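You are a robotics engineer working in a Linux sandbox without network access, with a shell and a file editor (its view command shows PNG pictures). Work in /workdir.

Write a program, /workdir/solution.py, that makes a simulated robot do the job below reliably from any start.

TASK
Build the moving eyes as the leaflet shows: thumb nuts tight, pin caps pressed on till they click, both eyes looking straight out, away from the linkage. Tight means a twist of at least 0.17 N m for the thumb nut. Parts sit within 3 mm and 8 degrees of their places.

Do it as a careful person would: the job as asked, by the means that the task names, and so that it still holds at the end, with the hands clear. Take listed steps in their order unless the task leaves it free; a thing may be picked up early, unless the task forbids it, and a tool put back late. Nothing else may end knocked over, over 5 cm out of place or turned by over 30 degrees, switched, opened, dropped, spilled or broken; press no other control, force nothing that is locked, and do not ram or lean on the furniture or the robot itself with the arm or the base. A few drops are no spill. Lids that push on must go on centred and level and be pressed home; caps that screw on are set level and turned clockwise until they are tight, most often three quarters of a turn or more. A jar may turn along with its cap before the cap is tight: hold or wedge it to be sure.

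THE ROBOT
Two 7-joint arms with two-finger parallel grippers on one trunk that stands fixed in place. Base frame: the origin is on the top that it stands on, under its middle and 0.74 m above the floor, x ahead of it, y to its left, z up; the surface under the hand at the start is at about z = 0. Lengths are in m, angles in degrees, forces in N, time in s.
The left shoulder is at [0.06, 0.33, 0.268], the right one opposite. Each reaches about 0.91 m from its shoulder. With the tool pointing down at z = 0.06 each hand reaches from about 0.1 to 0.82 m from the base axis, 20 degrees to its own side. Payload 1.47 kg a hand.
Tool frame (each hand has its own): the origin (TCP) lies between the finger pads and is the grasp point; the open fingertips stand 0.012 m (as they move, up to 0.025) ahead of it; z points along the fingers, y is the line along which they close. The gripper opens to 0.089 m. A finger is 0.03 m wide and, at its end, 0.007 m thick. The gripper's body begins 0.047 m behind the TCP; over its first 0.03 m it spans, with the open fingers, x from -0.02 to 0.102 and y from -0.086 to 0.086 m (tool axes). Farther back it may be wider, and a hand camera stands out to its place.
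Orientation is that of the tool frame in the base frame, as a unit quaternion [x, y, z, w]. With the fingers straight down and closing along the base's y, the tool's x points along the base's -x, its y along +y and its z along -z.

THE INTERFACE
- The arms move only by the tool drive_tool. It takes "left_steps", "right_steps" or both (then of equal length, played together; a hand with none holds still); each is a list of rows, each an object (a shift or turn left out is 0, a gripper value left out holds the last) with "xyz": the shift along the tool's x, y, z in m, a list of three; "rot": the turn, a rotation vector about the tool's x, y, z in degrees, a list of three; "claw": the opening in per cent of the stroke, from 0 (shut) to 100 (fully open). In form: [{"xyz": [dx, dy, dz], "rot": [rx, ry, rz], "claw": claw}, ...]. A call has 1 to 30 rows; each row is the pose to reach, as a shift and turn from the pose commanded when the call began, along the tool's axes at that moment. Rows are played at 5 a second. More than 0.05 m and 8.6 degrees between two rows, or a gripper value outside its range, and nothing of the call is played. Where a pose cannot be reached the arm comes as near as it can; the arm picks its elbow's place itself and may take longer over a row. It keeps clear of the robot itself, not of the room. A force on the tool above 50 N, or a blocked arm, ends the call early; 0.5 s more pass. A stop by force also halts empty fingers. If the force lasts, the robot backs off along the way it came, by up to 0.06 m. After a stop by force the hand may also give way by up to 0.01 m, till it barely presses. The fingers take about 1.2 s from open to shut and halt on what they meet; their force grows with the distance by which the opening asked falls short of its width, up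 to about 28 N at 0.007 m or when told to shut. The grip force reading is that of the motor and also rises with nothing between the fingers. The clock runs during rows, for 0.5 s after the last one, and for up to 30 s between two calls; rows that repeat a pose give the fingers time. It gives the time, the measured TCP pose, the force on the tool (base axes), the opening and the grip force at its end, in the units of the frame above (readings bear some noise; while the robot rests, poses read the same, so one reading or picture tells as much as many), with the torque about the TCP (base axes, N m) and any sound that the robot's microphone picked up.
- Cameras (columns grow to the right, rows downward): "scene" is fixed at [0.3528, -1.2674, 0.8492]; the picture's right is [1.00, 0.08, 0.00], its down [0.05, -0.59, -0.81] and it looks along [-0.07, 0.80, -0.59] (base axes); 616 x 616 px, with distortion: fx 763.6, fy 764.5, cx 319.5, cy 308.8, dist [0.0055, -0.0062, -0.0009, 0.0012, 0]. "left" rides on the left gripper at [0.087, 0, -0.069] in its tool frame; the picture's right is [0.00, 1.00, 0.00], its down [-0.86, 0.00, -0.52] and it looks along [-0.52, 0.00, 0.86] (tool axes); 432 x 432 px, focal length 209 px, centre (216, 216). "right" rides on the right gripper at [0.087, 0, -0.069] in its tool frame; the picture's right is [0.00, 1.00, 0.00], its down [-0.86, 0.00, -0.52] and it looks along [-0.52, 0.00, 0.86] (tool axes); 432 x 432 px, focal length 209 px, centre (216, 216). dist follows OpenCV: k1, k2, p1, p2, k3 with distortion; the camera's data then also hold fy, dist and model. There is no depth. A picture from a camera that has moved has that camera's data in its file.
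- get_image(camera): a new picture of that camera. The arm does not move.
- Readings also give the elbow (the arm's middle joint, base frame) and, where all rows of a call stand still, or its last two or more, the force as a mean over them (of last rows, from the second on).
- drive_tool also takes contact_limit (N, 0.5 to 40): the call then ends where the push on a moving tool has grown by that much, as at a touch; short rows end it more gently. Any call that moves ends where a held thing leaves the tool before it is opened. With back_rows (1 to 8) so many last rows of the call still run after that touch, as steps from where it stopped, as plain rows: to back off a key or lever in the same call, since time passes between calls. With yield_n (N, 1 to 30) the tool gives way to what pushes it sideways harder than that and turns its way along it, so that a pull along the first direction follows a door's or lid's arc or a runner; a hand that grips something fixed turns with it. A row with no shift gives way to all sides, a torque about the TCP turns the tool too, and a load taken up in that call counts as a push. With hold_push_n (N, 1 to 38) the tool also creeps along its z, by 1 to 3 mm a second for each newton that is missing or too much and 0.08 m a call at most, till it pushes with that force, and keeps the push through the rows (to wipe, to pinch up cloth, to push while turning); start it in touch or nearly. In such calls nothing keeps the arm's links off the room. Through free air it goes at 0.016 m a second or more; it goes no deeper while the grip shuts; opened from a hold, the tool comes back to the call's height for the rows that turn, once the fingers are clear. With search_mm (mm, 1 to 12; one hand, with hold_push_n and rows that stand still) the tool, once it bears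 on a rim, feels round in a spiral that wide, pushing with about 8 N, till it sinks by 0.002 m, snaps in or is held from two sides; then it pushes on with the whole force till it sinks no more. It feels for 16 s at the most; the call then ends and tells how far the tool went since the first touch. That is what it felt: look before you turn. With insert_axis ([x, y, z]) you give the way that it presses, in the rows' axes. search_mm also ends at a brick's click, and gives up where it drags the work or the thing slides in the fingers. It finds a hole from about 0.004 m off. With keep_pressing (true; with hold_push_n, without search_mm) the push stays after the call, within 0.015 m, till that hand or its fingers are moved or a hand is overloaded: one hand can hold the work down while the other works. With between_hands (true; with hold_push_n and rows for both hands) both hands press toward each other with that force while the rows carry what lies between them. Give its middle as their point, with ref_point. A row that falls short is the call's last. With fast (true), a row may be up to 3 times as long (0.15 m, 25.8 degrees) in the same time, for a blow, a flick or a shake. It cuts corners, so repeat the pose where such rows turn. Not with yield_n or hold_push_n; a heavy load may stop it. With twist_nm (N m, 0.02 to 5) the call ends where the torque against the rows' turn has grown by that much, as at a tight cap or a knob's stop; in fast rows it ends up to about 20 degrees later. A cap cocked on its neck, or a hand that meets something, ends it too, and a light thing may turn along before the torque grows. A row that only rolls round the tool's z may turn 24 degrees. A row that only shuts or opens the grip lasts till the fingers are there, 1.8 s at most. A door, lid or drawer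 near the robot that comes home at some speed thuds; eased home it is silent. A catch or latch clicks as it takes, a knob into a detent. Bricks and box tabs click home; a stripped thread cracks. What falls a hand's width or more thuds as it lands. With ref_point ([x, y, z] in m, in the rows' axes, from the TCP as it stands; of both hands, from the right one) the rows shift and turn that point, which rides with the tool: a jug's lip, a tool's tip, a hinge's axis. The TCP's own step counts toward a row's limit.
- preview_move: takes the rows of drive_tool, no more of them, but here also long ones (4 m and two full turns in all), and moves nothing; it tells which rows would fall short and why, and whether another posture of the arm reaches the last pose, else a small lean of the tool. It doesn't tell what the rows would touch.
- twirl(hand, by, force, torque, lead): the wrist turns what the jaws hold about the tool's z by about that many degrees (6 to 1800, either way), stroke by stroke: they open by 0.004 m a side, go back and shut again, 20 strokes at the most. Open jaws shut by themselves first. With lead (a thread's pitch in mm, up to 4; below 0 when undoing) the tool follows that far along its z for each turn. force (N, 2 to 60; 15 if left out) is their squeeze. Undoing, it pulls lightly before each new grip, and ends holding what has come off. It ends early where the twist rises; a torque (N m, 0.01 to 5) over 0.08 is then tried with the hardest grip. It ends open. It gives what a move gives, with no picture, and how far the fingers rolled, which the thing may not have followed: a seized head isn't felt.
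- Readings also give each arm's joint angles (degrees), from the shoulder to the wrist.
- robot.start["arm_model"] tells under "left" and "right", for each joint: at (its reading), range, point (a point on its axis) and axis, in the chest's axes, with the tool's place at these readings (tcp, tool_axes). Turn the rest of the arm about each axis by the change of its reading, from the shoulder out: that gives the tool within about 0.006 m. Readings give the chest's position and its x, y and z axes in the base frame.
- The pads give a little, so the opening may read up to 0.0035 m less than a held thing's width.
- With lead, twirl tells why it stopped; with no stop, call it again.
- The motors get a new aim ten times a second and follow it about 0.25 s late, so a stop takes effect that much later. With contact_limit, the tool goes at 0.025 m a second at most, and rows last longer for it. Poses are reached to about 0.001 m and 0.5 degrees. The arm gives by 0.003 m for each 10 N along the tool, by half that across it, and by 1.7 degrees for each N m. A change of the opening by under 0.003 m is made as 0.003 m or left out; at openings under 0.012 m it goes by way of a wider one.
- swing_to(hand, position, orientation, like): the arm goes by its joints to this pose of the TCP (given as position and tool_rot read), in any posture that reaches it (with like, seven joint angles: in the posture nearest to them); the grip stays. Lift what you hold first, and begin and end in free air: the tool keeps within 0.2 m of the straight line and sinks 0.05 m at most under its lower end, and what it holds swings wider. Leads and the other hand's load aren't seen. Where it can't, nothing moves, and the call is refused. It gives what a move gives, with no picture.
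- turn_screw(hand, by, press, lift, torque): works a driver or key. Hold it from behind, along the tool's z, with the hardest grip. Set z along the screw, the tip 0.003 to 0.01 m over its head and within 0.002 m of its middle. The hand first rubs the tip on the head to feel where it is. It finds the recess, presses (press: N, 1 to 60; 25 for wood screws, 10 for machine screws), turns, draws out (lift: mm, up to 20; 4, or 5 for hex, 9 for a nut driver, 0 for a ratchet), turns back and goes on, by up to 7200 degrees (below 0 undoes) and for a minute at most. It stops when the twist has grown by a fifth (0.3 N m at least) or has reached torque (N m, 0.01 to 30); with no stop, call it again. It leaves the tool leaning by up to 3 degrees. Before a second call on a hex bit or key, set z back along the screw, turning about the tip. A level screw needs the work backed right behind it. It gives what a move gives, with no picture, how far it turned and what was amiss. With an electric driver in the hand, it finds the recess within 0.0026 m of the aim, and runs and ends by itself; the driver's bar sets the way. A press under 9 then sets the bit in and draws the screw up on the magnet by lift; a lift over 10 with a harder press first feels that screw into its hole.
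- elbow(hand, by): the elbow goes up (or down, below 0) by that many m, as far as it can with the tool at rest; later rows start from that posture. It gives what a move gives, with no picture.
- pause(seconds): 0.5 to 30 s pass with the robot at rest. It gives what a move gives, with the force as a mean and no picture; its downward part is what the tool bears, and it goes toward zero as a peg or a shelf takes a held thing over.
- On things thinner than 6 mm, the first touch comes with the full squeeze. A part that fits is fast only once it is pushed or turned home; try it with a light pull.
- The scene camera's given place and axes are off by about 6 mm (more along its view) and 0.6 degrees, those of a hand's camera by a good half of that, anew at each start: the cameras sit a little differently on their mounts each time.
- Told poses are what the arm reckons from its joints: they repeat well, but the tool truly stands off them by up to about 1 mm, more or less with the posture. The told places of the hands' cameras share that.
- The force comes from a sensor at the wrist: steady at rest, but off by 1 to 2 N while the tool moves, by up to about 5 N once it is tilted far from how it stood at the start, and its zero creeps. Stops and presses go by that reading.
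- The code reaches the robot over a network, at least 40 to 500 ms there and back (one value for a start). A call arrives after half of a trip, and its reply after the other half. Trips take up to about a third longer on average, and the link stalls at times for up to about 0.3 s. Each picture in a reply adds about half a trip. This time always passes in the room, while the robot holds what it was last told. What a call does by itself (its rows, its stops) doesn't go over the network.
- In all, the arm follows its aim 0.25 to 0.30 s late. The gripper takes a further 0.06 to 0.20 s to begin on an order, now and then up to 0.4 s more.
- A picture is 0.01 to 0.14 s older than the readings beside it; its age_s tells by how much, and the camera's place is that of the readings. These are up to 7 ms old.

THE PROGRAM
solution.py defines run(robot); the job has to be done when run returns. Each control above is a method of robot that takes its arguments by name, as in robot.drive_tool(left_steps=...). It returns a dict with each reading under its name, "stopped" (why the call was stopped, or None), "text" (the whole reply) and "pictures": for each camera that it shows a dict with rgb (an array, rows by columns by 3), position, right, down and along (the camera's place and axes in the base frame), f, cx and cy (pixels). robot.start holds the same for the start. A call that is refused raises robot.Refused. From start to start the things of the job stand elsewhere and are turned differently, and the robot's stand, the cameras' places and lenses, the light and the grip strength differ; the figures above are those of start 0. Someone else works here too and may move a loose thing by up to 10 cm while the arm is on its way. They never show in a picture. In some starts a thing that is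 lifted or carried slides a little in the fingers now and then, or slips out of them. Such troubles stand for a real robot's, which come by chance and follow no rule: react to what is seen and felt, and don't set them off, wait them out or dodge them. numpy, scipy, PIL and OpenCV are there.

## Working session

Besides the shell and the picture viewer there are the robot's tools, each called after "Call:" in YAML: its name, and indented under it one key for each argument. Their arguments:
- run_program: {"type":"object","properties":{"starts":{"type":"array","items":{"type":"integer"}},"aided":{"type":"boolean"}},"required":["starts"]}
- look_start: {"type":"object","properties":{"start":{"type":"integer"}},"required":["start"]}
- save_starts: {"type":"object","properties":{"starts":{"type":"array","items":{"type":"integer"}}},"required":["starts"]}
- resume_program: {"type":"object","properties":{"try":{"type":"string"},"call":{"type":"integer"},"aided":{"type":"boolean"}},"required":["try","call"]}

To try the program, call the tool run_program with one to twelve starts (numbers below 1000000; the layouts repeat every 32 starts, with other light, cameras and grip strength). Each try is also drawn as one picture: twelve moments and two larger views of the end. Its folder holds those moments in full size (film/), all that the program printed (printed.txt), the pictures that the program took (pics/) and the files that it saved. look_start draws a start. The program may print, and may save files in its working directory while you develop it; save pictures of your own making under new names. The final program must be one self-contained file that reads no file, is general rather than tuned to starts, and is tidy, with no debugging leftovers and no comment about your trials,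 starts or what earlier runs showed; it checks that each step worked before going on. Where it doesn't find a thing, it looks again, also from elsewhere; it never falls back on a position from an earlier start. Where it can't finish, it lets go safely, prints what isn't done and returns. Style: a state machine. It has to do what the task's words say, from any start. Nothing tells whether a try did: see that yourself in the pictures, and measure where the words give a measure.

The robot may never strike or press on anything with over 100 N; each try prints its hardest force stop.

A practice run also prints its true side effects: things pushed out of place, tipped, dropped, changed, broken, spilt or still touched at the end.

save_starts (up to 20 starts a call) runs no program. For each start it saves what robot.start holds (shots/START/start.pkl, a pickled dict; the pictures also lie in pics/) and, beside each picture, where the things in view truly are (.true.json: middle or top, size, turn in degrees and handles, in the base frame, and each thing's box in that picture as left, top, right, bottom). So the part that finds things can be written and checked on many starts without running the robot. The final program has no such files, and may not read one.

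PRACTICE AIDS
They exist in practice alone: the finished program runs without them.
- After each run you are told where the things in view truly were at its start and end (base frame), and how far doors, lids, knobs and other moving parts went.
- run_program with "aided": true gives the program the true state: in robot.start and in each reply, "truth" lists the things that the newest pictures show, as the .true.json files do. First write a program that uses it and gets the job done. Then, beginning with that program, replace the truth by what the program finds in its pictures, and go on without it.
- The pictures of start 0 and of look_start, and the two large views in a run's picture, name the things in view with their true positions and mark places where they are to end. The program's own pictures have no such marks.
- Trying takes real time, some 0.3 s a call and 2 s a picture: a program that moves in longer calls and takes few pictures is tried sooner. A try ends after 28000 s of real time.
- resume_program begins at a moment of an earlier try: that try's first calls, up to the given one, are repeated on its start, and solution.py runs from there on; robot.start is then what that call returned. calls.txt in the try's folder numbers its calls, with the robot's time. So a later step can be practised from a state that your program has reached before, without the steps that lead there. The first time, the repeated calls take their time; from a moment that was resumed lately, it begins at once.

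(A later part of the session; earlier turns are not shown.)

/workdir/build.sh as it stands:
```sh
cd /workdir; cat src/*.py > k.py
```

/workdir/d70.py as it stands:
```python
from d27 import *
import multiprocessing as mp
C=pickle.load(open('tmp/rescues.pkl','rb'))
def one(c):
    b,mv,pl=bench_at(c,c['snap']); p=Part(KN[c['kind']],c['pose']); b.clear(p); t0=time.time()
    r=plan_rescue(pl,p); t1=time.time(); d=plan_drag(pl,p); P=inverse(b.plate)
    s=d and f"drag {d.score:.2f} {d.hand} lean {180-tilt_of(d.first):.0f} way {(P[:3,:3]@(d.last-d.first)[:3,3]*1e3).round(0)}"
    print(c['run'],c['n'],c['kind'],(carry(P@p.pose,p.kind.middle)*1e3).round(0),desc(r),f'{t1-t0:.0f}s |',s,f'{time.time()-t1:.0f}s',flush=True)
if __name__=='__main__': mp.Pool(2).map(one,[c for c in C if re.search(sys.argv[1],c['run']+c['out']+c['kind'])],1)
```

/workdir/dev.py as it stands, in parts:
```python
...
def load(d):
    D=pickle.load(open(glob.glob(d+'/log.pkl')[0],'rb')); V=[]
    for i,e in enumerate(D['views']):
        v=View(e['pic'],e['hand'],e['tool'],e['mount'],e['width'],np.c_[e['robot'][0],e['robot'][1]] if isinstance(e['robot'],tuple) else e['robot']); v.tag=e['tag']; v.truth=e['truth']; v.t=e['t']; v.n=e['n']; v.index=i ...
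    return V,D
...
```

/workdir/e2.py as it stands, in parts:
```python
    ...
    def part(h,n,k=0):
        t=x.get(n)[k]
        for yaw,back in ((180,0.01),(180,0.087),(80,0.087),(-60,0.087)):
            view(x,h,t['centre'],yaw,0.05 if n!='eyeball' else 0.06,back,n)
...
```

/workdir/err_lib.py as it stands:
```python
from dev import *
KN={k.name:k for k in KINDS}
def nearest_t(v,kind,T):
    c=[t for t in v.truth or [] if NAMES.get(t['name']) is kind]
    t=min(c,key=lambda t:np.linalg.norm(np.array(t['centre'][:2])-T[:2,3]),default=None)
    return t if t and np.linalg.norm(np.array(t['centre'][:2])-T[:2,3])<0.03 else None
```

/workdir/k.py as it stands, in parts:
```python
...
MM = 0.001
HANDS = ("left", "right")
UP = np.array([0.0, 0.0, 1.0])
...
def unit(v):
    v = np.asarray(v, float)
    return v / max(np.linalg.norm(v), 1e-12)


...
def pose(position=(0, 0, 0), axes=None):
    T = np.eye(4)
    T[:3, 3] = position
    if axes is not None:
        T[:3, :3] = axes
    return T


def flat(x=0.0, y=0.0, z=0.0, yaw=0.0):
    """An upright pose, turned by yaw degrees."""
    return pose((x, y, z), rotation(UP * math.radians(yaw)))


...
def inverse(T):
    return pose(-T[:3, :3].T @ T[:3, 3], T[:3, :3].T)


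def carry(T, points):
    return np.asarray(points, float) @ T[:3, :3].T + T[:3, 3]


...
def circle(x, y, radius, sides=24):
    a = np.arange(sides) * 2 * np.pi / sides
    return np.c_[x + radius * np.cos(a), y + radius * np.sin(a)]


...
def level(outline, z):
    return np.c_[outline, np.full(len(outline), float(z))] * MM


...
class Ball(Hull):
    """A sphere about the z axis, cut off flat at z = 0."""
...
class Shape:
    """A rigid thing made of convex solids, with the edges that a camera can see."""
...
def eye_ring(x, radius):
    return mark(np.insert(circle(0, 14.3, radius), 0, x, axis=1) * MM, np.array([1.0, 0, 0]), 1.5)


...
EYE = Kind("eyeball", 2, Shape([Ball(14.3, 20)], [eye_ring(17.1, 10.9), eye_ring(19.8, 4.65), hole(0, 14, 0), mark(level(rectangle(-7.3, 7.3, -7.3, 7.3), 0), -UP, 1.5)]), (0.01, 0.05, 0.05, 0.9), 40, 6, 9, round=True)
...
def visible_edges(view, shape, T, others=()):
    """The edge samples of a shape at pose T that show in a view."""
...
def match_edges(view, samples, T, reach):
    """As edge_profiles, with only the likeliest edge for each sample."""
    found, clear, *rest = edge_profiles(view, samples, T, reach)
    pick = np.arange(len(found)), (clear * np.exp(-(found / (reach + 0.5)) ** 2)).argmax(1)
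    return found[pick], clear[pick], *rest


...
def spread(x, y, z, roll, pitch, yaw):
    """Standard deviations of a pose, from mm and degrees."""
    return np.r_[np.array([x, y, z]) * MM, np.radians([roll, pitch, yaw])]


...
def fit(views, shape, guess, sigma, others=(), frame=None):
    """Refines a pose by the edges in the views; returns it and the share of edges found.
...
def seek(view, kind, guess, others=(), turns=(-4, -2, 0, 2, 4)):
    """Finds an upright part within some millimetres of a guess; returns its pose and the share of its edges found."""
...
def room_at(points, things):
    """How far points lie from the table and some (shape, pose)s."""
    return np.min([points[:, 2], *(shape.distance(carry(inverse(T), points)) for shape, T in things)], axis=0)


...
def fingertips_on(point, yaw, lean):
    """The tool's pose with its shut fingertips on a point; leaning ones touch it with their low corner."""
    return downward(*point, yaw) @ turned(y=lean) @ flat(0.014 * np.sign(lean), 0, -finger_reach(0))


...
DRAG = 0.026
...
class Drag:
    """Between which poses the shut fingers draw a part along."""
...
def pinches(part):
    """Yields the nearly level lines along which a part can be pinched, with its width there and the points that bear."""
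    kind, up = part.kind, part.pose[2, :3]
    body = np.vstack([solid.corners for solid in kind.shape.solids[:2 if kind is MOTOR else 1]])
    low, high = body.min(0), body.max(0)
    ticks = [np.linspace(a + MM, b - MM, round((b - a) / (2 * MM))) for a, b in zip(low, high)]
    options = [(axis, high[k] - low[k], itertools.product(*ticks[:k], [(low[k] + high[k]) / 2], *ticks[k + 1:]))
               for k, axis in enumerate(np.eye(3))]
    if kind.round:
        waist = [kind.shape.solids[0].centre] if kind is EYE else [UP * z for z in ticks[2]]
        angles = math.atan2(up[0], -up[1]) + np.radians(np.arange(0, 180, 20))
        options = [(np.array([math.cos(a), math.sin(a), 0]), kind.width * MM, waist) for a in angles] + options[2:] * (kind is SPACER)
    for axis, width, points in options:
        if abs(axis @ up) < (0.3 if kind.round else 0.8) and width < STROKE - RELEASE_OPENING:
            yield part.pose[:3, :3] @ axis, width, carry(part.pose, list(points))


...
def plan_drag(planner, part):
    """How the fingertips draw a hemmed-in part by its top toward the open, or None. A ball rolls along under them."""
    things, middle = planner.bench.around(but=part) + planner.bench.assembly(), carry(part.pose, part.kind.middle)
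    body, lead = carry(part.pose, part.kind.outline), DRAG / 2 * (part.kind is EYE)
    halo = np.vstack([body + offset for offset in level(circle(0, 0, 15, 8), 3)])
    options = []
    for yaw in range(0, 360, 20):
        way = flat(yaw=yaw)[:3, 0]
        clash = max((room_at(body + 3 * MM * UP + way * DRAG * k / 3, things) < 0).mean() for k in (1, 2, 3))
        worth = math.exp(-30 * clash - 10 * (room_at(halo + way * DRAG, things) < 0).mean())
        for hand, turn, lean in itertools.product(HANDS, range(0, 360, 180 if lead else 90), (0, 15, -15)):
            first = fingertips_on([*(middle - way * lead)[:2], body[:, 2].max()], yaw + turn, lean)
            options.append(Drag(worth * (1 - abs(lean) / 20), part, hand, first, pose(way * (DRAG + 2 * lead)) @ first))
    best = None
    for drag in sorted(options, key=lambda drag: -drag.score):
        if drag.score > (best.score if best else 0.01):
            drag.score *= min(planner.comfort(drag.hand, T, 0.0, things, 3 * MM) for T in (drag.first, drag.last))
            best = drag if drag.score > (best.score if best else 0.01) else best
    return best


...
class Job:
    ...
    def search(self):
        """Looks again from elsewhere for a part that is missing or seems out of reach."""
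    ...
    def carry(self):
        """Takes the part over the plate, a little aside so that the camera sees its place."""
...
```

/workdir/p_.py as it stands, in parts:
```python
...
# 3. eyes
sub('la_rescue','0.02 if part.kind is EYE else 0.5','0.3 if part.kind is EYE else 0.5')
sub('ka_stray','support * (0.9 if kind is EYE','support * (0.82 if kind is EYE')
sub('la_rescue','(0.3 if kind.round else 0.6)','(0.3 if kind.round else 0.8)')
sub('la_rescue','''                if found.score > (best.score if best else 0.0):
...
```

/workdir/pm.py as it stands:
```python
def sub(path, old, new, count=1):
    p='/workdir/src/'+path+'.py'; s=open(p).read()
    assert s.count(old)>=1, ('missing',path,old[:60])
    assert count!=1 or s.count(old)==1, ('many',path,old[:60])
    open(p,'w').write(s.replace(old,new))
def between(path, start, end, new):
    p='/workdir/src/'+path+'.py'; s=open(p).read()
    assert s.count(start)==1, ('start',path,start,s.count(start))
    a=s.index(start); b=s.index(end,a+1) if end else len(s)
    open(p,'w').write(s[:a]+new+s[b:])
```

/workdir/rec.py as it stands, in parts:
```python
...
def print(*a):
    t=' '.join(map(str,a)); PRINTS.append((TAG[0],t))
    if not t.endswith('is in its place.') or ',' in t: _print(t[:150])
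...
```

```bash
cd /workdir && cat src/e_vision.py src/j_table.py; cat d61.py
```

```text
# ---------------------------------------------------------------- pictures and edge fitting

GRIPPER_ROW = 352
EDGE_CONTRAST = 0.035


def grown(mask, pixels):
    disc = cv2.getStructuringElement(cv2.MORPH_ELLIPSE, (2 * pixels + 1,) * 2)
    return cv2.dilate(mask.astype(np.uint8), disc) > 0


class View:
    """A picture from a hand camera, with the camera's pose and what the fingers hide."""

    def __init__(self, picture, hand, tool, mount, width, robot):
        self.rgb = picture["rgb"]
        self.f, self.centre = picture["f"], np.array([picture["cx"], picture["cy"]]) - 0.5
        self.hand, self.tool, self.mount, self.width, self.robot = hand, tool, mount, width, robot
        red, green, blue = np.log(self.rgb.astype(np.float32) + 20).transpose(2, 0, 1)
        light = cv2.GaussianBlur((red + green + blue) / 3, (0, 0), 0.6)
        tints = cv2.GaussianBlur(np.dstack([0.6 * (red - green), 0.6 * ((red + green) / 2 - blue)]), (0, 0), 0.8)
        self.colour = np.dstack([light, tints])

    @property
    def camera(self):
        return self.tool @ self.mount

    @property
    def eye(self):
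        return self.camera[:3, 3]

    def pixels(self, local):
        """Pixels of points in the camera's frame."""
        return self.centre + self.f * local[..., :2] / np.maximum(local[..., 2:], 1e-3)

    def project(self, points):
        return self.pixels(carry(inverse(self.camera), points))

    def rays(self, pixels):
        xy = (np.asarray(pixels, float) - self.centre) / self.f
        return np.concatenate([xy, np.ones_like(xy[..., :1])], -1) @ self.camera[:3, :3].T

    def on_level(self, pixels, z):
        rays = self.rays(pixels)
        return self.eye + rays * ((z - self.eye[2]) / np.minimum(rays[..., 2:], -1e-3))

    def inside(self, pixels, border=3):
        u, v = pixels[..., 0], pixels[..., 1]
        return (u > border) & (v > border) & (u < self.rgb.shape[1] - 1 - border) & (v < GRIPPER_ROW)

    def sample(self, image, pixels):
        pixels = np.asarray(pixels, np.float32)
        rows = pixels.reshape(-1, pixels.shape[-2], 2)
        values = cv2.remap(image, rows, None, cv2.INTER_LINEAR, borderMode=cv2.BORDER_REPLICATE)
        return values.reshape(pixels.shape[:-1] + image.shape[2:])

    def slopes(self):
        """Per pixel, the colour gradient's square: along columns less along rows, mixed term, and sum."""
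        dx = cv2.Sobel(self.colour, cv2.CV_32F, 1, 0, scale=1 / 8)
        dy = cv2.Sobel(self.colour, cv2.CV_32F, 0, 1, scale=1 / 8)
        return np.dstack([(dx * dx - dy * dy).sum(2), 2 * (dx * dy).sum(2), (dx * dx + dy * dy).sum(2)])

    def grain(self):
        """Per pixel, the edge's direction as cosine and sine of twice its angle, scaled by its clearness."""
        slopes = cv2.GaussianBlur(self.slopes, (0, 0), 0.8)
        return slopes[..., :2] / (slopes[..., 2:] + EDGE_CONTRAST ** 2)

    def cover(self, shape, T, grow=0):
        """A mask of the pixels that a shape covers, grown by so many pixels."""
        mask = np.zeros(self.rgb.shape[:2], np.uint8)
        for solid in shape.solids:
            local = carry(inverse(self.camera) @ T, solid.corners)
            if local[:, 2].min() < 0.01:
                front, back = local[local[:, 2] > 0.01], local[local[:, 2] <= 0.01]
                cuts = [a + (b - a) * (a[2] - 0.01) / (a[2] - b[2]) for a in front for b in back]
                local = np.vstack([front, *cuts])
            if len(local):
                cv2.fillConvexPoly(mask, cv2.convexHull(np.round(self.pixels(local) * 4).astype(np.int32)), 1, shift=2)
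        return grown(mask, grow)

    def blocked(self):
        """A mask of the pixels that the robot itself may cover."""
        rows, columns = np.mgrid[:self.rgb.shape[0]:2, :self.rgb.shape[1]:2]
        rays = self.rays(np.dstack([columns, rows]))
        rays /= np.linalg.norm(rays, axis=2, keepdims=True)
        offsets = self.robot[:, :3] - self.eye
        along = rays @ offsets.T
        hit = ((along > 0) & ((offsets ** 2).sum(1) - along ** 2 < (self.robot[:, 3] + 4 * MM) ** 2)).any(2)
        mask = cv2.resize((hit | (rows >= GRIPPER_ROW)).astype(np.uint8), self.rgb.shape[1::-1], interpolation=cv2.INTER_NEAREST)
        return (mask > 0) | self.cover(finger_shape(round(self.width / MM)), self.tool, 3) | self.cover(*POLE_FOOT, 2)

    def unhidden(self, points, others=()):
        """Which points are in the picture and not behind the fingers or the other (shape, pose)s."""
        seen = self.inside(self.project(points))
        for shape, T in [(finger_shape(round(self.width / MM)), self.tool), *others]:
            back = inverse(T)
            if seen.any():
                seen[seen] = ~shape.hides(carry(back, self.eye), carry(back, points[seen]), 0.3 * MM)
        return seen


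def visible_edges(view, shape, T, others=()):
    """The edge samples of a shape at pose T that show in a view."""
    eye = carry(inverse(T), view.eye)
    samples = shape.samples(eye)
    samples = samples[shape.facing(samples, eye)]
    samples = samples[view.unhidden(carry(T, samples[:, :3]), others)]
    return samples[~shape.hides(eye, samples[:, :3], -0.12 * MM)]


def edge_geometry(view, samples, T):
    """Camera-frame points, pixels, unit normals in the picture and weights of edge samples."""
    to_camera = inverse(view.camera) @ T
    local = carry(to_camera, samples[:, :3])
    pixels = view.pixels(local)
    along = view.pixels(local + samples[:, 3:6] @ to_camera[:3, :3].T) - pixels
    length = np.linalg.norm(along, axis=1) + 1e-9
    normals = np.c_[-along[:, 1], along[:, 0]] / length[:, None]
    return local, pixels, normals, samples[:, 12] * np.minimum(length / 3, 1.0)


def edge_profiles(view, samples, T, reach):
    """Looks across each edge, so many pixels far, for the picture's edges.

    Returns per sample a row of offsets in pixels, how clearly an edge shows at each (0 to 1),
    the offset's rates by a step of the shape and by a step of the camera, and a weight.
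    """
    local, pixels, normals, weights = edge_geometry(view, samples, T)
    offsets = np.arange(-reach - 1.0, reach + 1.01, 0.5)
    across = pixels[:, None] + offsets[:, None] * normals[:, None]
    aside = np.c_[normals[:, 1], -normals[:, 0]][:, None]
    profile = sum(view.sample(view.colour, across + k * aside) for k in (-1, 0, 1)) / 3
    slope = np.linalg.norm(profile[:, 2:] - profile[:, :-2], axis=2)
    before, here, after = slope[:, :-2], slope[:, 1:-1], slope[:, 2:]
    clear = here ** 2 / (here ** 2 + EDGE_CONTRAST ** 2) * ((here >= before) & (here > after))
    found = offsets[2:-2] + np.clip(0.25 * (before - after) / np.minimum(before - 2 * here + after, -1e-9), -0.25, 0.25)
    rate = np.c_[normals, -(normals * local[:, :2]).sum(1) / local[:, 2]] * (view.f / local[:, 2:])
    own = rate @ (inverse(view.camera) @ T)[:3, :3]
    return found, clear, np.c_[own, np.cross(samples[:, :3], own)], -np.c_[rate, np.cross(local, rate)], weights


def match_edges(view, samples, T, reach):
    """As edge_profiles, with only the likeliest edge for each sample."""
    found, clear, *rest = edge_profiles(view, samples, T, reach)
    pick = np.arange(len(found)), (clear * np.exp(-(found / (reach + 0.5)) ** 2)).argmax(1)
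    return found[pick], clear[pick], *rest


def robust(offsets, reach):
    return 1 / (1 + (offsets / max(0.45, 0.3 * reach)) ** 2) ** 2


def spread(x, y, z, roll, pitch, yaw):
    """Standard deviations of a pose, from mm and degrees."""
    return np.r_[np.array([x, y, z]) * MM, np.radians([roll, pitch, yaw])]


def step_between(A, B):
    shift, turn = difference(A, B)
    return np.r_[shift, np.radians(turn)]


def best_shift(views, samples, T, stiffness, guess):
    """The small level shift at which the most edges coincide with the picture's; it tells close, parallel edges apart."""
    ticks = np.linspace(-2.5, 2.5, 15) * min(np.linalg.norm(view.eye - T[:3, 3]) / view.f for view in views)
    shifts = np.array(list(itertools.product(ticks, ticks)))
    away = shifts + step_between(guess, T)[:2]
    scores = -0.5 * (away @ stiffness * away).sum(1)
    bins = np.arange(-4, 4.1, 0.25)
    for view, seen in zip(views, samples):
        if len(seen):
            found, clear, J, _, weights = edge_profiles(view, seen[::1 + len(seen) // 500], T, 4)
            table = (clear[..., None] * np.exp(-((found[..., None] - bins) / 0.7) ** 2)).max(1)
            index = np.clip(np.round((shifts @ J[:, :2].T - bins[0]) / 0.25), 0, len(bins) - 1).astype(int)
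            scores += table[np.arange(len(table)), index] @ weights
    return flat(*shifts[scores.argmax()])


def fit(views, shape, guess, sigma, others=(), frame=None):
    """Refines a pose by the edges in the views; returns it and the share of edges found.

    The guess may be off by sigma, in its own axes or in those of a frame.
    """
    axes = np.kron(np.eye(2), np.eye(3) if frame is None else guess[:3, :3].T @ frame[:3, :3])
    T, stiffness, support = guess, axes / sigma ** 2 @ axes.T, 0.0
    for count, reach in enumerate((4, 3, 2, 1.5, 1.5, 1.5)):
        if count in (0, 3):
            samples = [visible_edges(view, shape, T, others) for view in views]
        if count == 3:
            T = T @ best_shift(views, samples, T, stiffness[:2, :2], guess)
        normal = stiffness.copy()
        pull = -normal @ step_between(guess, T)
        found = total = 0.0
        for view, seen in zip(views, samples):
            if len(seen):
                offsets, clear, J, _, weights = match_edges(view, seen, T, reach)
                w = weights * clear * robust(offsets, reach)
                normal += (J.T * w) @ J
                pull += (J.T * w) @ offsets
                found += (weights * clear * np.exp(-(offsets / 1.2) ** 2)).sum()
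                total += weights.sum()
        T = T @ nudge(np.linalg.solve(normal, pull))
        support = found / (total + 1.0)
    return T, support


def sweep(views, shape, T, span, step, turns=(0,), others=()):
    """Tries a pose at level shifts within a span and at some turns; returns the best and its score."""
    ticks = np.arange(-round(span / step), round(span / step) + 1) * step
    shifts = np.array([(x, y, 0) for x in ticks for y in ticks])
    best = T, -1.0
    for turn in turns:
        posed = flat(*T[:3, 3], turn) @ pose(axes=T[:3, :3])
        scores, total = np.zeros(len(shifts)), 3.0
        for view in views:
            samples = visible_edges(view, shape, posed, others)
            samples = samples[::1 + len(samples) // 400]
            if len(samples):
                local, _, (nx, ny), weights = (part.T if k == 2 else part for k, part in enumerate(edge_geometry(view, samples, posed)))
                grain = view.sample(view.grain, view.pixels(local + (shifts @ view.camera[:3, :3])[:, None]))
                scores += grain[..., 0] @ (weights * (nx * nx - ny * ny)) + grain[..., 1] @ (weights * 2 * nx * ny)
                total += weights.sum()
        if scores.max() / total > best[1]:
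            best = pose(shifts[scores.argmax()]) @ posed, scores.max() / total
    return best


# ---------------------------------------------------------------- the bare table and what stands on it

def pixel_grid(view):
    rows, columns = np.mgrid[:view.rgb.shape[0], :view.rgb.shape[1]]
    return np.dstack([columns, rows])


def in_front(view, floor):
    """A mask of the pixels that show the table's level, before the leaflets and not far off."""
    ground = view.on_level(pixel_grid(view), 0.0)
    behind = carry(inverse(floor), ground)[..., 1]
    return (behind < -0.02) & (behind > -0.5) & (np.linalg.norm(ground - view.eye, axis=2) < 0.7) & ~view.blocked


def table_tint(views, floor):
    """The commonest tint before the leaflets, as a camera renders it."""
    tints = np.vstack([cv2.GaussianBlur(view.colour, (0, 0), 2)[in_front(view, floor)][:, 1:] for view in views])
    counts, *ticks = np.histogram2d(*tints.T, bins=100, range=[(-0.25, 0.25)] * 2)
    peak = np.unravel_index(ndimage.gaussian_filter(counts, 1).argmax(), counts.shape)
    return np.median(tints[np.linalg.norm(tints - [ticks[0][peak[0]], ticks[1][peak[1]]], axis=1) < 0.015], axis=0)


def smooth_table(view, tint, floor, hidden):
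    """A mask of the wide, smooth stretches that have the table's tint."""
    slope = np.sqrt(cv2.GaussianBlur(view.slopes[..., 2], (0, 0), 0.7))
    likely = (np.linalg.norm(cv2.GaussianBlur(view.colour, (0, 0), 1.2)[..., 1:] - tint, axis=2) < 0.04) & ~hidden
    front = in_front(view, floor) & likely
    if not front.any():
        return front
    smooth = likely & (slope < 0.012 + 1.6 * np.median(slope[front]))
    labels, count = ndimage.label(grown(~grown(~smooth, 1), 1))
    areas = np.bincount(labels[front], minlength=count + 1) * (view.eye[2] / view.f) ** 2
    areas[0] = 0
    return (areas > 0.003)[labels]


class Scene:
    """A view split into the bare table and the patches that stand out from it."""

    def __init__(self, view, tint, floor, hidden):
        self.view, self.hidden = view, hidden
        smooth = smooth_table(view, tint, floor, hidden)
        weighted = np.dstack([view.colour, np.ones(smooth.shape)]).astype(np.float32) * smooth[..., None]
        spread_out = sum(weight * cv2.GaussianBlur(weighted, (0, 0), size) for size, weight in ((4, 1), (20, 0.01)))
        self.contrast = view.colour - spread_out[..., :3] / np.maximum(spread_out[..., 3:], 1e-9)
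        alike = np.linalg.norm(self.contrast * [1, 1.6, 1.6], axis=2) < 0.13
        self.table = ndimage.binary_propagation(smooth, mask=smooth | (alike & grown(smooth, 5) & ~hidden))

    def patches(self):
        """Yields a mask for each patch of a part's size that lies mostly amid the table."""
        rest = ndimage.binary_fill_holes(~self.table & ~self.hidden)
        labels, _ = ndimage.label(grown(~grown(~rest, 1), 1))
        for label, window in enumerate(ndimage.find_objects(labels), 1):
            rows, columns = np.nonzero(labels[window] == label)
            points = self.view.on_level(np.c_[columns + window[1].start, rows + window[0].start], 0.008)
            if len(points) > 20 and 0.009 < np.ptp(points, axis=0).max() < 0.135:
                mask = labels == label
                if self.table[grown(mask, 4) & ~grown(mask, 2)].mean() > 0.45:
                    yield mask, points


def foot_line(views, tints, floor):
    """The floor frame, refined by where the bare table ends at the leaflets."""
    rims = []
    for view in views:
        scene = Scene(view, tints[view.hand], floor, view.blocked)
        points = view.on_level(pixel_grid(view)[grown(scene.table, 1) & ~scene.table & ~view.blocked], 0.0)
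        rims.append(points[(abs(carry(inverse(floor), points)[:, 1]) < 0.03) & (np.linalg.norm(points - view.eye, axis=1) < 0.6)])
    refined, count = leaning_plane(np.vstack(rims), yaw_of(floor) + np.arange(-4, 4.1, 0.2), 1.5 * MM)
    return refined if count > 150 else floor


# ---------------------------------------------------------------- telling the parts

@dataclasses.dataclass(eq=False)
class Part:
    """A part as it was seen."""
    kind: Kind
    pose: np.ndarray
    merit: float = 1.0      # how well its model matched, from 0 to 1
    range: float = 0.0      # how far it was from the camera

    @property
    def trust(self):
        return self.merit - 0.6 * self.range


def paint_misfit(kind, contrast):
    """How far colours, given against the table's, lie from a kind's paint; a glint bleaches metal."""
    paint, (darkest, lightest), light = np.array(kind.paint[:2]), kind.paint[2:], contrast[..., 0]
    glint = (light > 0.3) & (kind in (NUT, STRAP))
    share = np.clip(contrast[..., 1:] @ paint / (paint @ paint + 1e-9), np.where(glint, 0.0, 0.4), 1.5)
    return np.maximum(np.linalg.norm(contrast[..., 1:] - share[..., None] * paint, axis=-1),
                      0.5 * np.maximum(darkest - light, light - lightest))


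def toward_iris(view, T, others=()):
    """An eyeball's pose, turned about its own axis to where the picture shows the green iris."""
    ball = EYE.shape.solids[0]
    around, up = np.meshgrid(np.radians(np.arange(0, 360, 3)), np.radians(np.arange(-30, 80, 3)))
    normals = np.dstack([np.cos(up) * np.cos(around), np.cos(up) * np.sin(around), np.sin(up)]).reshape(-1, 3)
    points = carry(T, ball.centre + ball.radius * normals)
    sight = view.eye - points
    facing = (normals @ T[:3, :3].T * sight).sum(1) / np.linalg.norm(sight, axis=1)
    weights = np.cos(up).ravel() * facing * (facing > 0.2) * view.unhidden(points, others)
    if not weights.any():
        return T
    colour = view.sample(view.colour, view.project(points))
    colour = colour - np.median(colour[weights > 0], axis=0)
    iris = np.clip(np.maximum(-colour[:, 1] / 0.08, -colour[:, 0] - 0.3), 0, 1) - 0.4
    turns = np.arange(0, 360, 2)
    gazes = np.c_[np.cos(np.radians(turns)), np.sin(np.radians(turns)), np.zeros(len(turns))]
    scores = (gazes @ normals.T > 0.85) @ (weights * iris) - 0.01 * gazes @ unit(carry(inverse(T), view.eye))
    return T @ turned(z=turns[scores.argmax()])


def seek(view, kind, guess, others=(), turns=(-4, -2, 0, 2, 4)):
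    """Finds an upright part within some millimetres of a guess; returns its pose and the share of its edges found."""
    sigma = spread(2, 2, 0.01, 0.01, 0.01, 0.01 if kind.like is ANY_TURN else 5)
    step = np.clip(np.linalg.norm(view.eye - guess[:3, 3]) / 150, MM, 1.5 * MM)
    T, _ = sweep([view], kind.shape, guess, 7.5 * MM, step, (0,) if kind.round else turns, others)
    T, support = fit([view], kind.shape, T, sigma, others)
    if kind is CRANK:
        T, support = fit([view], kind.shape, sweep([view], kind.shape, T, MM, 0.5 * MM, range(0, 360, 8), others)[0], sigma, others)
    elif kind is EYE:
        T, support = fit([view], kind.shape, toward_iris(view, T, others), sigma, others)
    return flat(*T[:2, 3], guess[2, 3], yaw_of(T)), support


def recognise(scene, mask, points):
    """The part that best explains a patch, or None."""
    view, best = scene.view, None
    _, sides, heading = cv2.minAreaRect((points[:, :2] / MM).astype(np.float32))
    heading += 90 * (sides[1] > sides[0])
    for kind in KINDS:
        length = np.ptp(kind.shape.corners[:, 0]) / MM
        if paint_misfit(kind, scene.contrast[mask].mean(0)) > 0.075 or not 0.6 * length < max(sides) < 1.2 * length + 28:
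            continue
        middle = view.on_level([columns.mean(), rows.mean()], 0.4 * kind.height)
        turns = (-9, -4, 0, 4, 9, 171, 176, 180, 184, 189)[:10 // len(kind.like)]
        T, support = seek(view, kind, flat(*middle[:2], 0, heading), turns=turns)
        cover = view.cover(kind.shape, T)
        overlap = (cover & mask).sum() / ((cover & ~scene.hidden) | mask).sum()
        merit = support * overlap * (cover & ~scene.hidden).sum() / max(cover.sum(), 1)
        if best is None or merit > best.merit:
            best = Part(kind, T, merit, np.linalg.norm(view.eye - T[:3, 3]))
    return best
from err_lib import *
import sys,re
def flipped(kind,T): return T@flat(z=kind.height)@turned(x=180)
rows=[]
for d in sorted(sum([glob.glob(f'runs/{p}') for p in sys.argv[1:]],[])):
    try: V,D=load(d)
    except Exception as e: continue
    for v,e in zip(V,D['views']):
        if not re.search('approach|grasp',v.tag): continue
        m=e['before']['move']; kind=KN[m['kind']]
        if kind not in (NUT,CAP): continue
        t=nearest_t(v,kind,m['pose'])
        T,s=seek(v,kind,m['pose'])
        sig=spread(2,2,0.01,0.01,0.01,0.01)
        U,_=sweep([v],kind.shape,flipped(kind,T),7.5*MM,MM)
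        U,s2=fit([v],kind.shape,U,sig)
        a=agreement([v],kind.shape,T,[],1.5); b=agreement([v],kind.shape,U,[],1.5)
        rows.append((d[5:],v.index,v.tag,kind.name,t and round(t.get('tilt',0)),round(s,2),round(s2,2),round(a,1),round(b,1)))
import pickle; pickle.dump(rows,open('tmp/flip.pkl','wb'))
for kn in ('thumb nut','pin cap'):
  for tg in ('approach','grasp'):
    R=[r for r in rows if r[3]==kn and tg in r[2]]
    up=[r for r in R if r[4] is not None and r[4]<20]
    x=np.array([r[6]-r[5] for r in up]); print(kn,tg,len(up),'s',np.percentile([r[5] for r in up],[0,5,50]),'flip-up',np.percentile(x,[50,90,97,100]), 'agree',np.percentile([r[8]-r[7] for r in up],[50,90,97,100]))
    for r in R:
        if r[4] is None or r[4]>=20 or r[6]>r[5]: print('   ',r)
```

```bash
cd /workdir && python3 - <<'E'
from pm import *
sub('la_rescue','(0.3 if kind.round else 0.8)','(0.3 if kind.round else 0.6)')
sub('la_rescue','''    body, lead = carry(part.pose, part.kind.outline), DRAG / 2 * (part.kind is EYE)
    halo = np.vstack([body + offset for offset in level(circle(0, 0, 15, 8), 3)])
    options = []
    for yaw in range(0, 360, 20):
        way = flat(yaw=yaw)[:3, 0]
        clash = max((room_at(body + 3 * MM * UP + way * DRAG * k / 3, things) < 0).mean() for k in (1, 2, 3))
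        worth = math.exp(-30 * clash - 10 * (room_at(halo + way * DRAG, things) < 0).mean())
        for hand, turn, lean in itertools.product(HANDS, range(0, 360, 180 if lead else 90), (0, 15, -15)):
            first = fingertips_on([*(middle - way * lead)[:2], body[:, 2].max()], yaw + turn, lean)
            options.append(Drag(worth * (1 - abs(lean) / 20), part, hand, first, pose(way * (DRAG + 2 * lead)) @ first))
''','''    body, lead = carry(part.pose, part.kind.outline), DRAG / 2 * (part.kind is EYE)
    ways = level(circle(0, 0, 1000, 18), 0)

    def sunk(shift):
        return (room_at(body + shift + 3 * MM * UP, things) < 0).mean()

    costs = np.array([30 * max(sunk(way * DRAG * k / 3) for k in (1, 2, 3)) + 10 * np.mean([sunk(way * DRAG + 0.015 * side) for side in ways])
                      for way in ways])
    options = []
    for way, cost in zip(ways, costs - costs.min()):
        for hand, turn, lean in itertools.product(HANDS, range(0, 360, 180 if lead else 90), (0, 15, -15)):
            first = fingertips_on([*(middle - way * lead)[:2], body[:, 2].max()], math.degrees(math.atan2(way[1], way[0])) + turn, lean)
            options.append(Drag(math.exp(-cost) * (1 - abs(lean) / 20), part, hand, first, pose(way * (DRAG + 2 * lead)) @ first))
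''')
E
sh build.sh; cat > d71.py <<'E'
from err_lib import *
import sys,re,multiprocessing as mp
S=Shape(EYE.shape.solids)
def one(d):
    rows=[]
    try: V,D=load(d)
    except Exception as e: return rows
    for v,e in zip(V,D['views']):
        if not re.search('1[56]:(approach|grasp)',v.tag): continue
        m=e['before']['move']; kind=KN[m['kind']]
        if kind is not EYE or not v.truth: continue
        t=nearest_t(v,kind,m['pose'])
        T,s=seek(v,kind,m['pose'])
        sig=spread(2,2,0.01,0.01,0.01,0.01); c=carry(T,S.solids[0].centre); r=(v.eye-c); r=r/r[2]
        sup=[fit([v],S,pose(r*h*MM)@T,sig)[1] for h in (0,5.7)]
        z=fit([v],S,pose(r*2.85*MM)@T,spread(5,5,5,0.01,0.01,0.01))[0][2,3]*1e3
        iris=Shape([Ball(14.3,19.9)],[eye_ring(17.1,10.9),eye_ring(19.8,4.65)]); sm=visible_edges(v,iris,T); sm=sm[(sm[:,6]==1)]
        if len(sm)>10:
            o,cl,_,_,w=match_edges(v,sm,T,1.5); ir=(w*cl*np.exp(-(o/1.2)**2)).sum()/w.sum()
        else: ir=-1
        rows.append((d[5:],v.index,v.tag,t and round(t.get('tilt',0)),round(s,2),round(sup[0],2),round(sup[1],2),round(z,1),round(ir,2),round(unit(carry(inverse(T),v.eye))[0],2)))
    return rows
if __name__=='__main__':
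    rows=sum(mp.Pool(2).map(one,sorted(glob.glob('runs/02[148]_*')+glob.glob('runs/03[15]_*')),1),[])
    pickle.dump(rows,open('tmp/eyeup.pkl','wb'))
    for tg in ('approach','grasp'):
        up=[r for r in rows if tg in r[2] and r[3] is not None and r[3]<20]
        for k,n in ((4,'s'),(5,'s0'),(6,'s5.7'),(7,'z')): print(tg,len(up),n,np.percentile([r[k] for r in up],[0,3,10,50,90,97,100]))
        print('diff',np.percentile([r[6]-r[5] for r in up],[50,90,97,100]),'iris',np.percentile([r[8] for r in up if r[9]>0.2],[0,3,10,50]))
    for r in rows:
        if r[3] is None or r[3]>=20: print(r)
E
python3 d70.py 'cannot be' | cut -c1-150; python3 d71.py
```

```text
028_start0 1500 pin cap [-69. -34.  17.] None 2s | None 2s
028_start0 938 pin cap [86. -4. 16.] None 5s | None 4s
028_start20 951 eyeball [ 2. 15. 29.] None 4s | None 1s
028_start20 1048 eyeball [ 3. 15. 27.] None 1s | None 1s
028_start20 1446 eyeball [-3. 16. 26.] None 1s | None 1s
028_start20 1155 eyeball [ 2. 16. 27.] None 4s | None 1s
035_start33 1525 eyeball [-44. -39.  31.] None 1s | drag 0.30 left lean 0 way [ 30. -43.   0.] 1s
035_start33 1574 eyeball [-44. -42.  28.] None 4s | drag 0.08 left lean 15 way [ 30. -43.   0.] 1s
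035_start35 1204 eyeball [-25. -53.  32.] None 4s | drag 1.00 left lean 0 way [ -3. -52.  -0.] 0s
035_start35 1310 eyeball [-29. -54.  29.] None 1s | drag 0.99 left lean 0 way [ -3. -52.  -0.] 0s
035_start35 1334 eyeball [-27. -52.  33.] None 4s | drag 0.81 left lean 0 way [-20. -48.   0.] 1s
035_start35 1274 eyeball [-28. -55.  32.] None 11s | drag 1.00 left lean 0 way [ -3. -52.  -0.] 0s
035_start48 188 thumb nut [49.  7. 16.] None 9s | drag 0.92 left lean 0 way [ 11. -24.   0.] 1s
035_start48 201 thumb nut [49.  6. 14.] None 9s | drag 0.83 left lean 0 way [  2. -26.   0.] 1s
035_start48 218 thumb nut [49.  8. 13.] None 9s | drag 0.39 left lean 0 way [  2. -26.   0.] 1s
035_start62 703 link [ 1. 10. 62.] None 0s | drag 1.00 left lean 0 way [10. 24. -0.] 0s
035_start62 725 link [ 0. 10. 61.] None 0s | drag 1.00 left lean 0 way [10. 24. -0.] 0s
035_start62 758 link [ 1. 10. 61.] None 0s | drag 1.00 left lean 0 way [10. 24. -0.] 0s
035_start62 770 link [-0. 10. 61.] None 0s | drag 1.00 left lean 0 way [10. 24. -0.] 0s
035_start48 233 thumb nut [48.  7. 13.] None 9s | drag 0.68 left lean 0 way [  2. -26.   0.] 1s
approach 102 s [0.64  0.691 0.77  0.86  0.92  0.93  0.95 ]
approach 102 s0 [0.5   0.64  0.73  0.855 0.91  0.93  0.94 ]
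approach 102 s5.7 [0.45  0.491 0.53  0.6   0.66  0.68  0.71 ]
approach 102 z [0.    0.4   0.6   1.4   2.    2.497 2.6  ]
diff [-0.24  -0.151 -0.1   -0.03 ] iris [0.68  0.745 0.78  0.9  ]
grasp 73 s [0.61  0.633 0.69  0.76  0.81  0.837 0.85 ]
grasp 73 s0 [0.48 0.56 0.65 0.72 0.8  0.82 0.85]
grasp 73 s5.7 [0.32  0.332 0.352 0.41  0.488 0.518 0.54 ]
grasp 73 z [0.2   0.4   0.5   1.2   1.78  2.084 2.2  ]
diff [-0.31  -0.172 -0.133 -0.12 ] iris [0.72  0.761 0.77  0.83 ]
('035_start36', 285, '16:approach', 180, np.float64(0.75), np.float64(0.67), np.float64(0.84), np.float64(5.2), np.float64(0.84), np.float64(0.48))
('035_start36', 286, '16:grasp', 180, np.float64(0.66), np.float64(0.53), np.float64(0.68), np.float64(4.7), np.float64(0.82), np.float64(0.68))
('035_start36', 297, '16:approach', 180, np.float64(0.76), np.float64(0.69), np.float64(0.89), np.float64(5.6), np.float64(0.88), np.float64(0.45))
('035_start36', 298, '16:grasp', 180, np.float64(0.64), np.float64(0.48), np.float64(0.73), np.float64(4.9), np.float64(0.79), np.float64(0.68))
('035_start36', 309, '16:approach', 180, np.float64(0.76), np.float64(0.75), np.float64(0.9), np.float64(5.5), np.float64(0.87), np.float64(0.45))
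('035_start36', 310, '16:grasp', 180, np.float64(0.66), np.float64(0.52), np.float64(0.71), np.float64(4.7), np.float64(0.82), np.float64(0.68))
('035_start36', 362, '16:approach', 62, np.float64(0.72), np.float64(0.62), np.float64(0.87), np.float64(5.6), np.float64(0.88), np.float64(0.46))
('035_start36', 363, '16:grasp', 62, np.float64(0.61), np.float64(0.49), np.float64(0.81), np.float64(3.9), np.float64(0.75), np.float64(0.68))
('035_start36', 433, '16:approach', 180, np.float64(0.79), np.float64(0.68), np.float64(0.86), np.float64(4.7), np.float64(0.92), np.float64(0.44))
('035_start36', 434, '16:approach', 180, np.float64(0.76), np.float64(0.71), np.float64(0.88), np.float64(4.7), np.float64(0.9), np.float64(0.45))
('035_start36', 435, '16:grasp', 180, np.float64(0.62), np.float64(0.52), np.float64(0.63), np.float64(4.4), np.float64(0.78), np.float64(0.68))
('035_start36', 495, '16:approach', 180, np.float64(0.75), np.float64(0.66), np.float64(0.88), np.float64(4.7), np.float64(0.92), np.float64(0.47))
('035_start36', 496, '16:grasp', 180, np.float64(0.66), np.float64(0.52), np.float64(0.71), np.float64(4.6), np.float64(0.79), np.float64(0.68))
```

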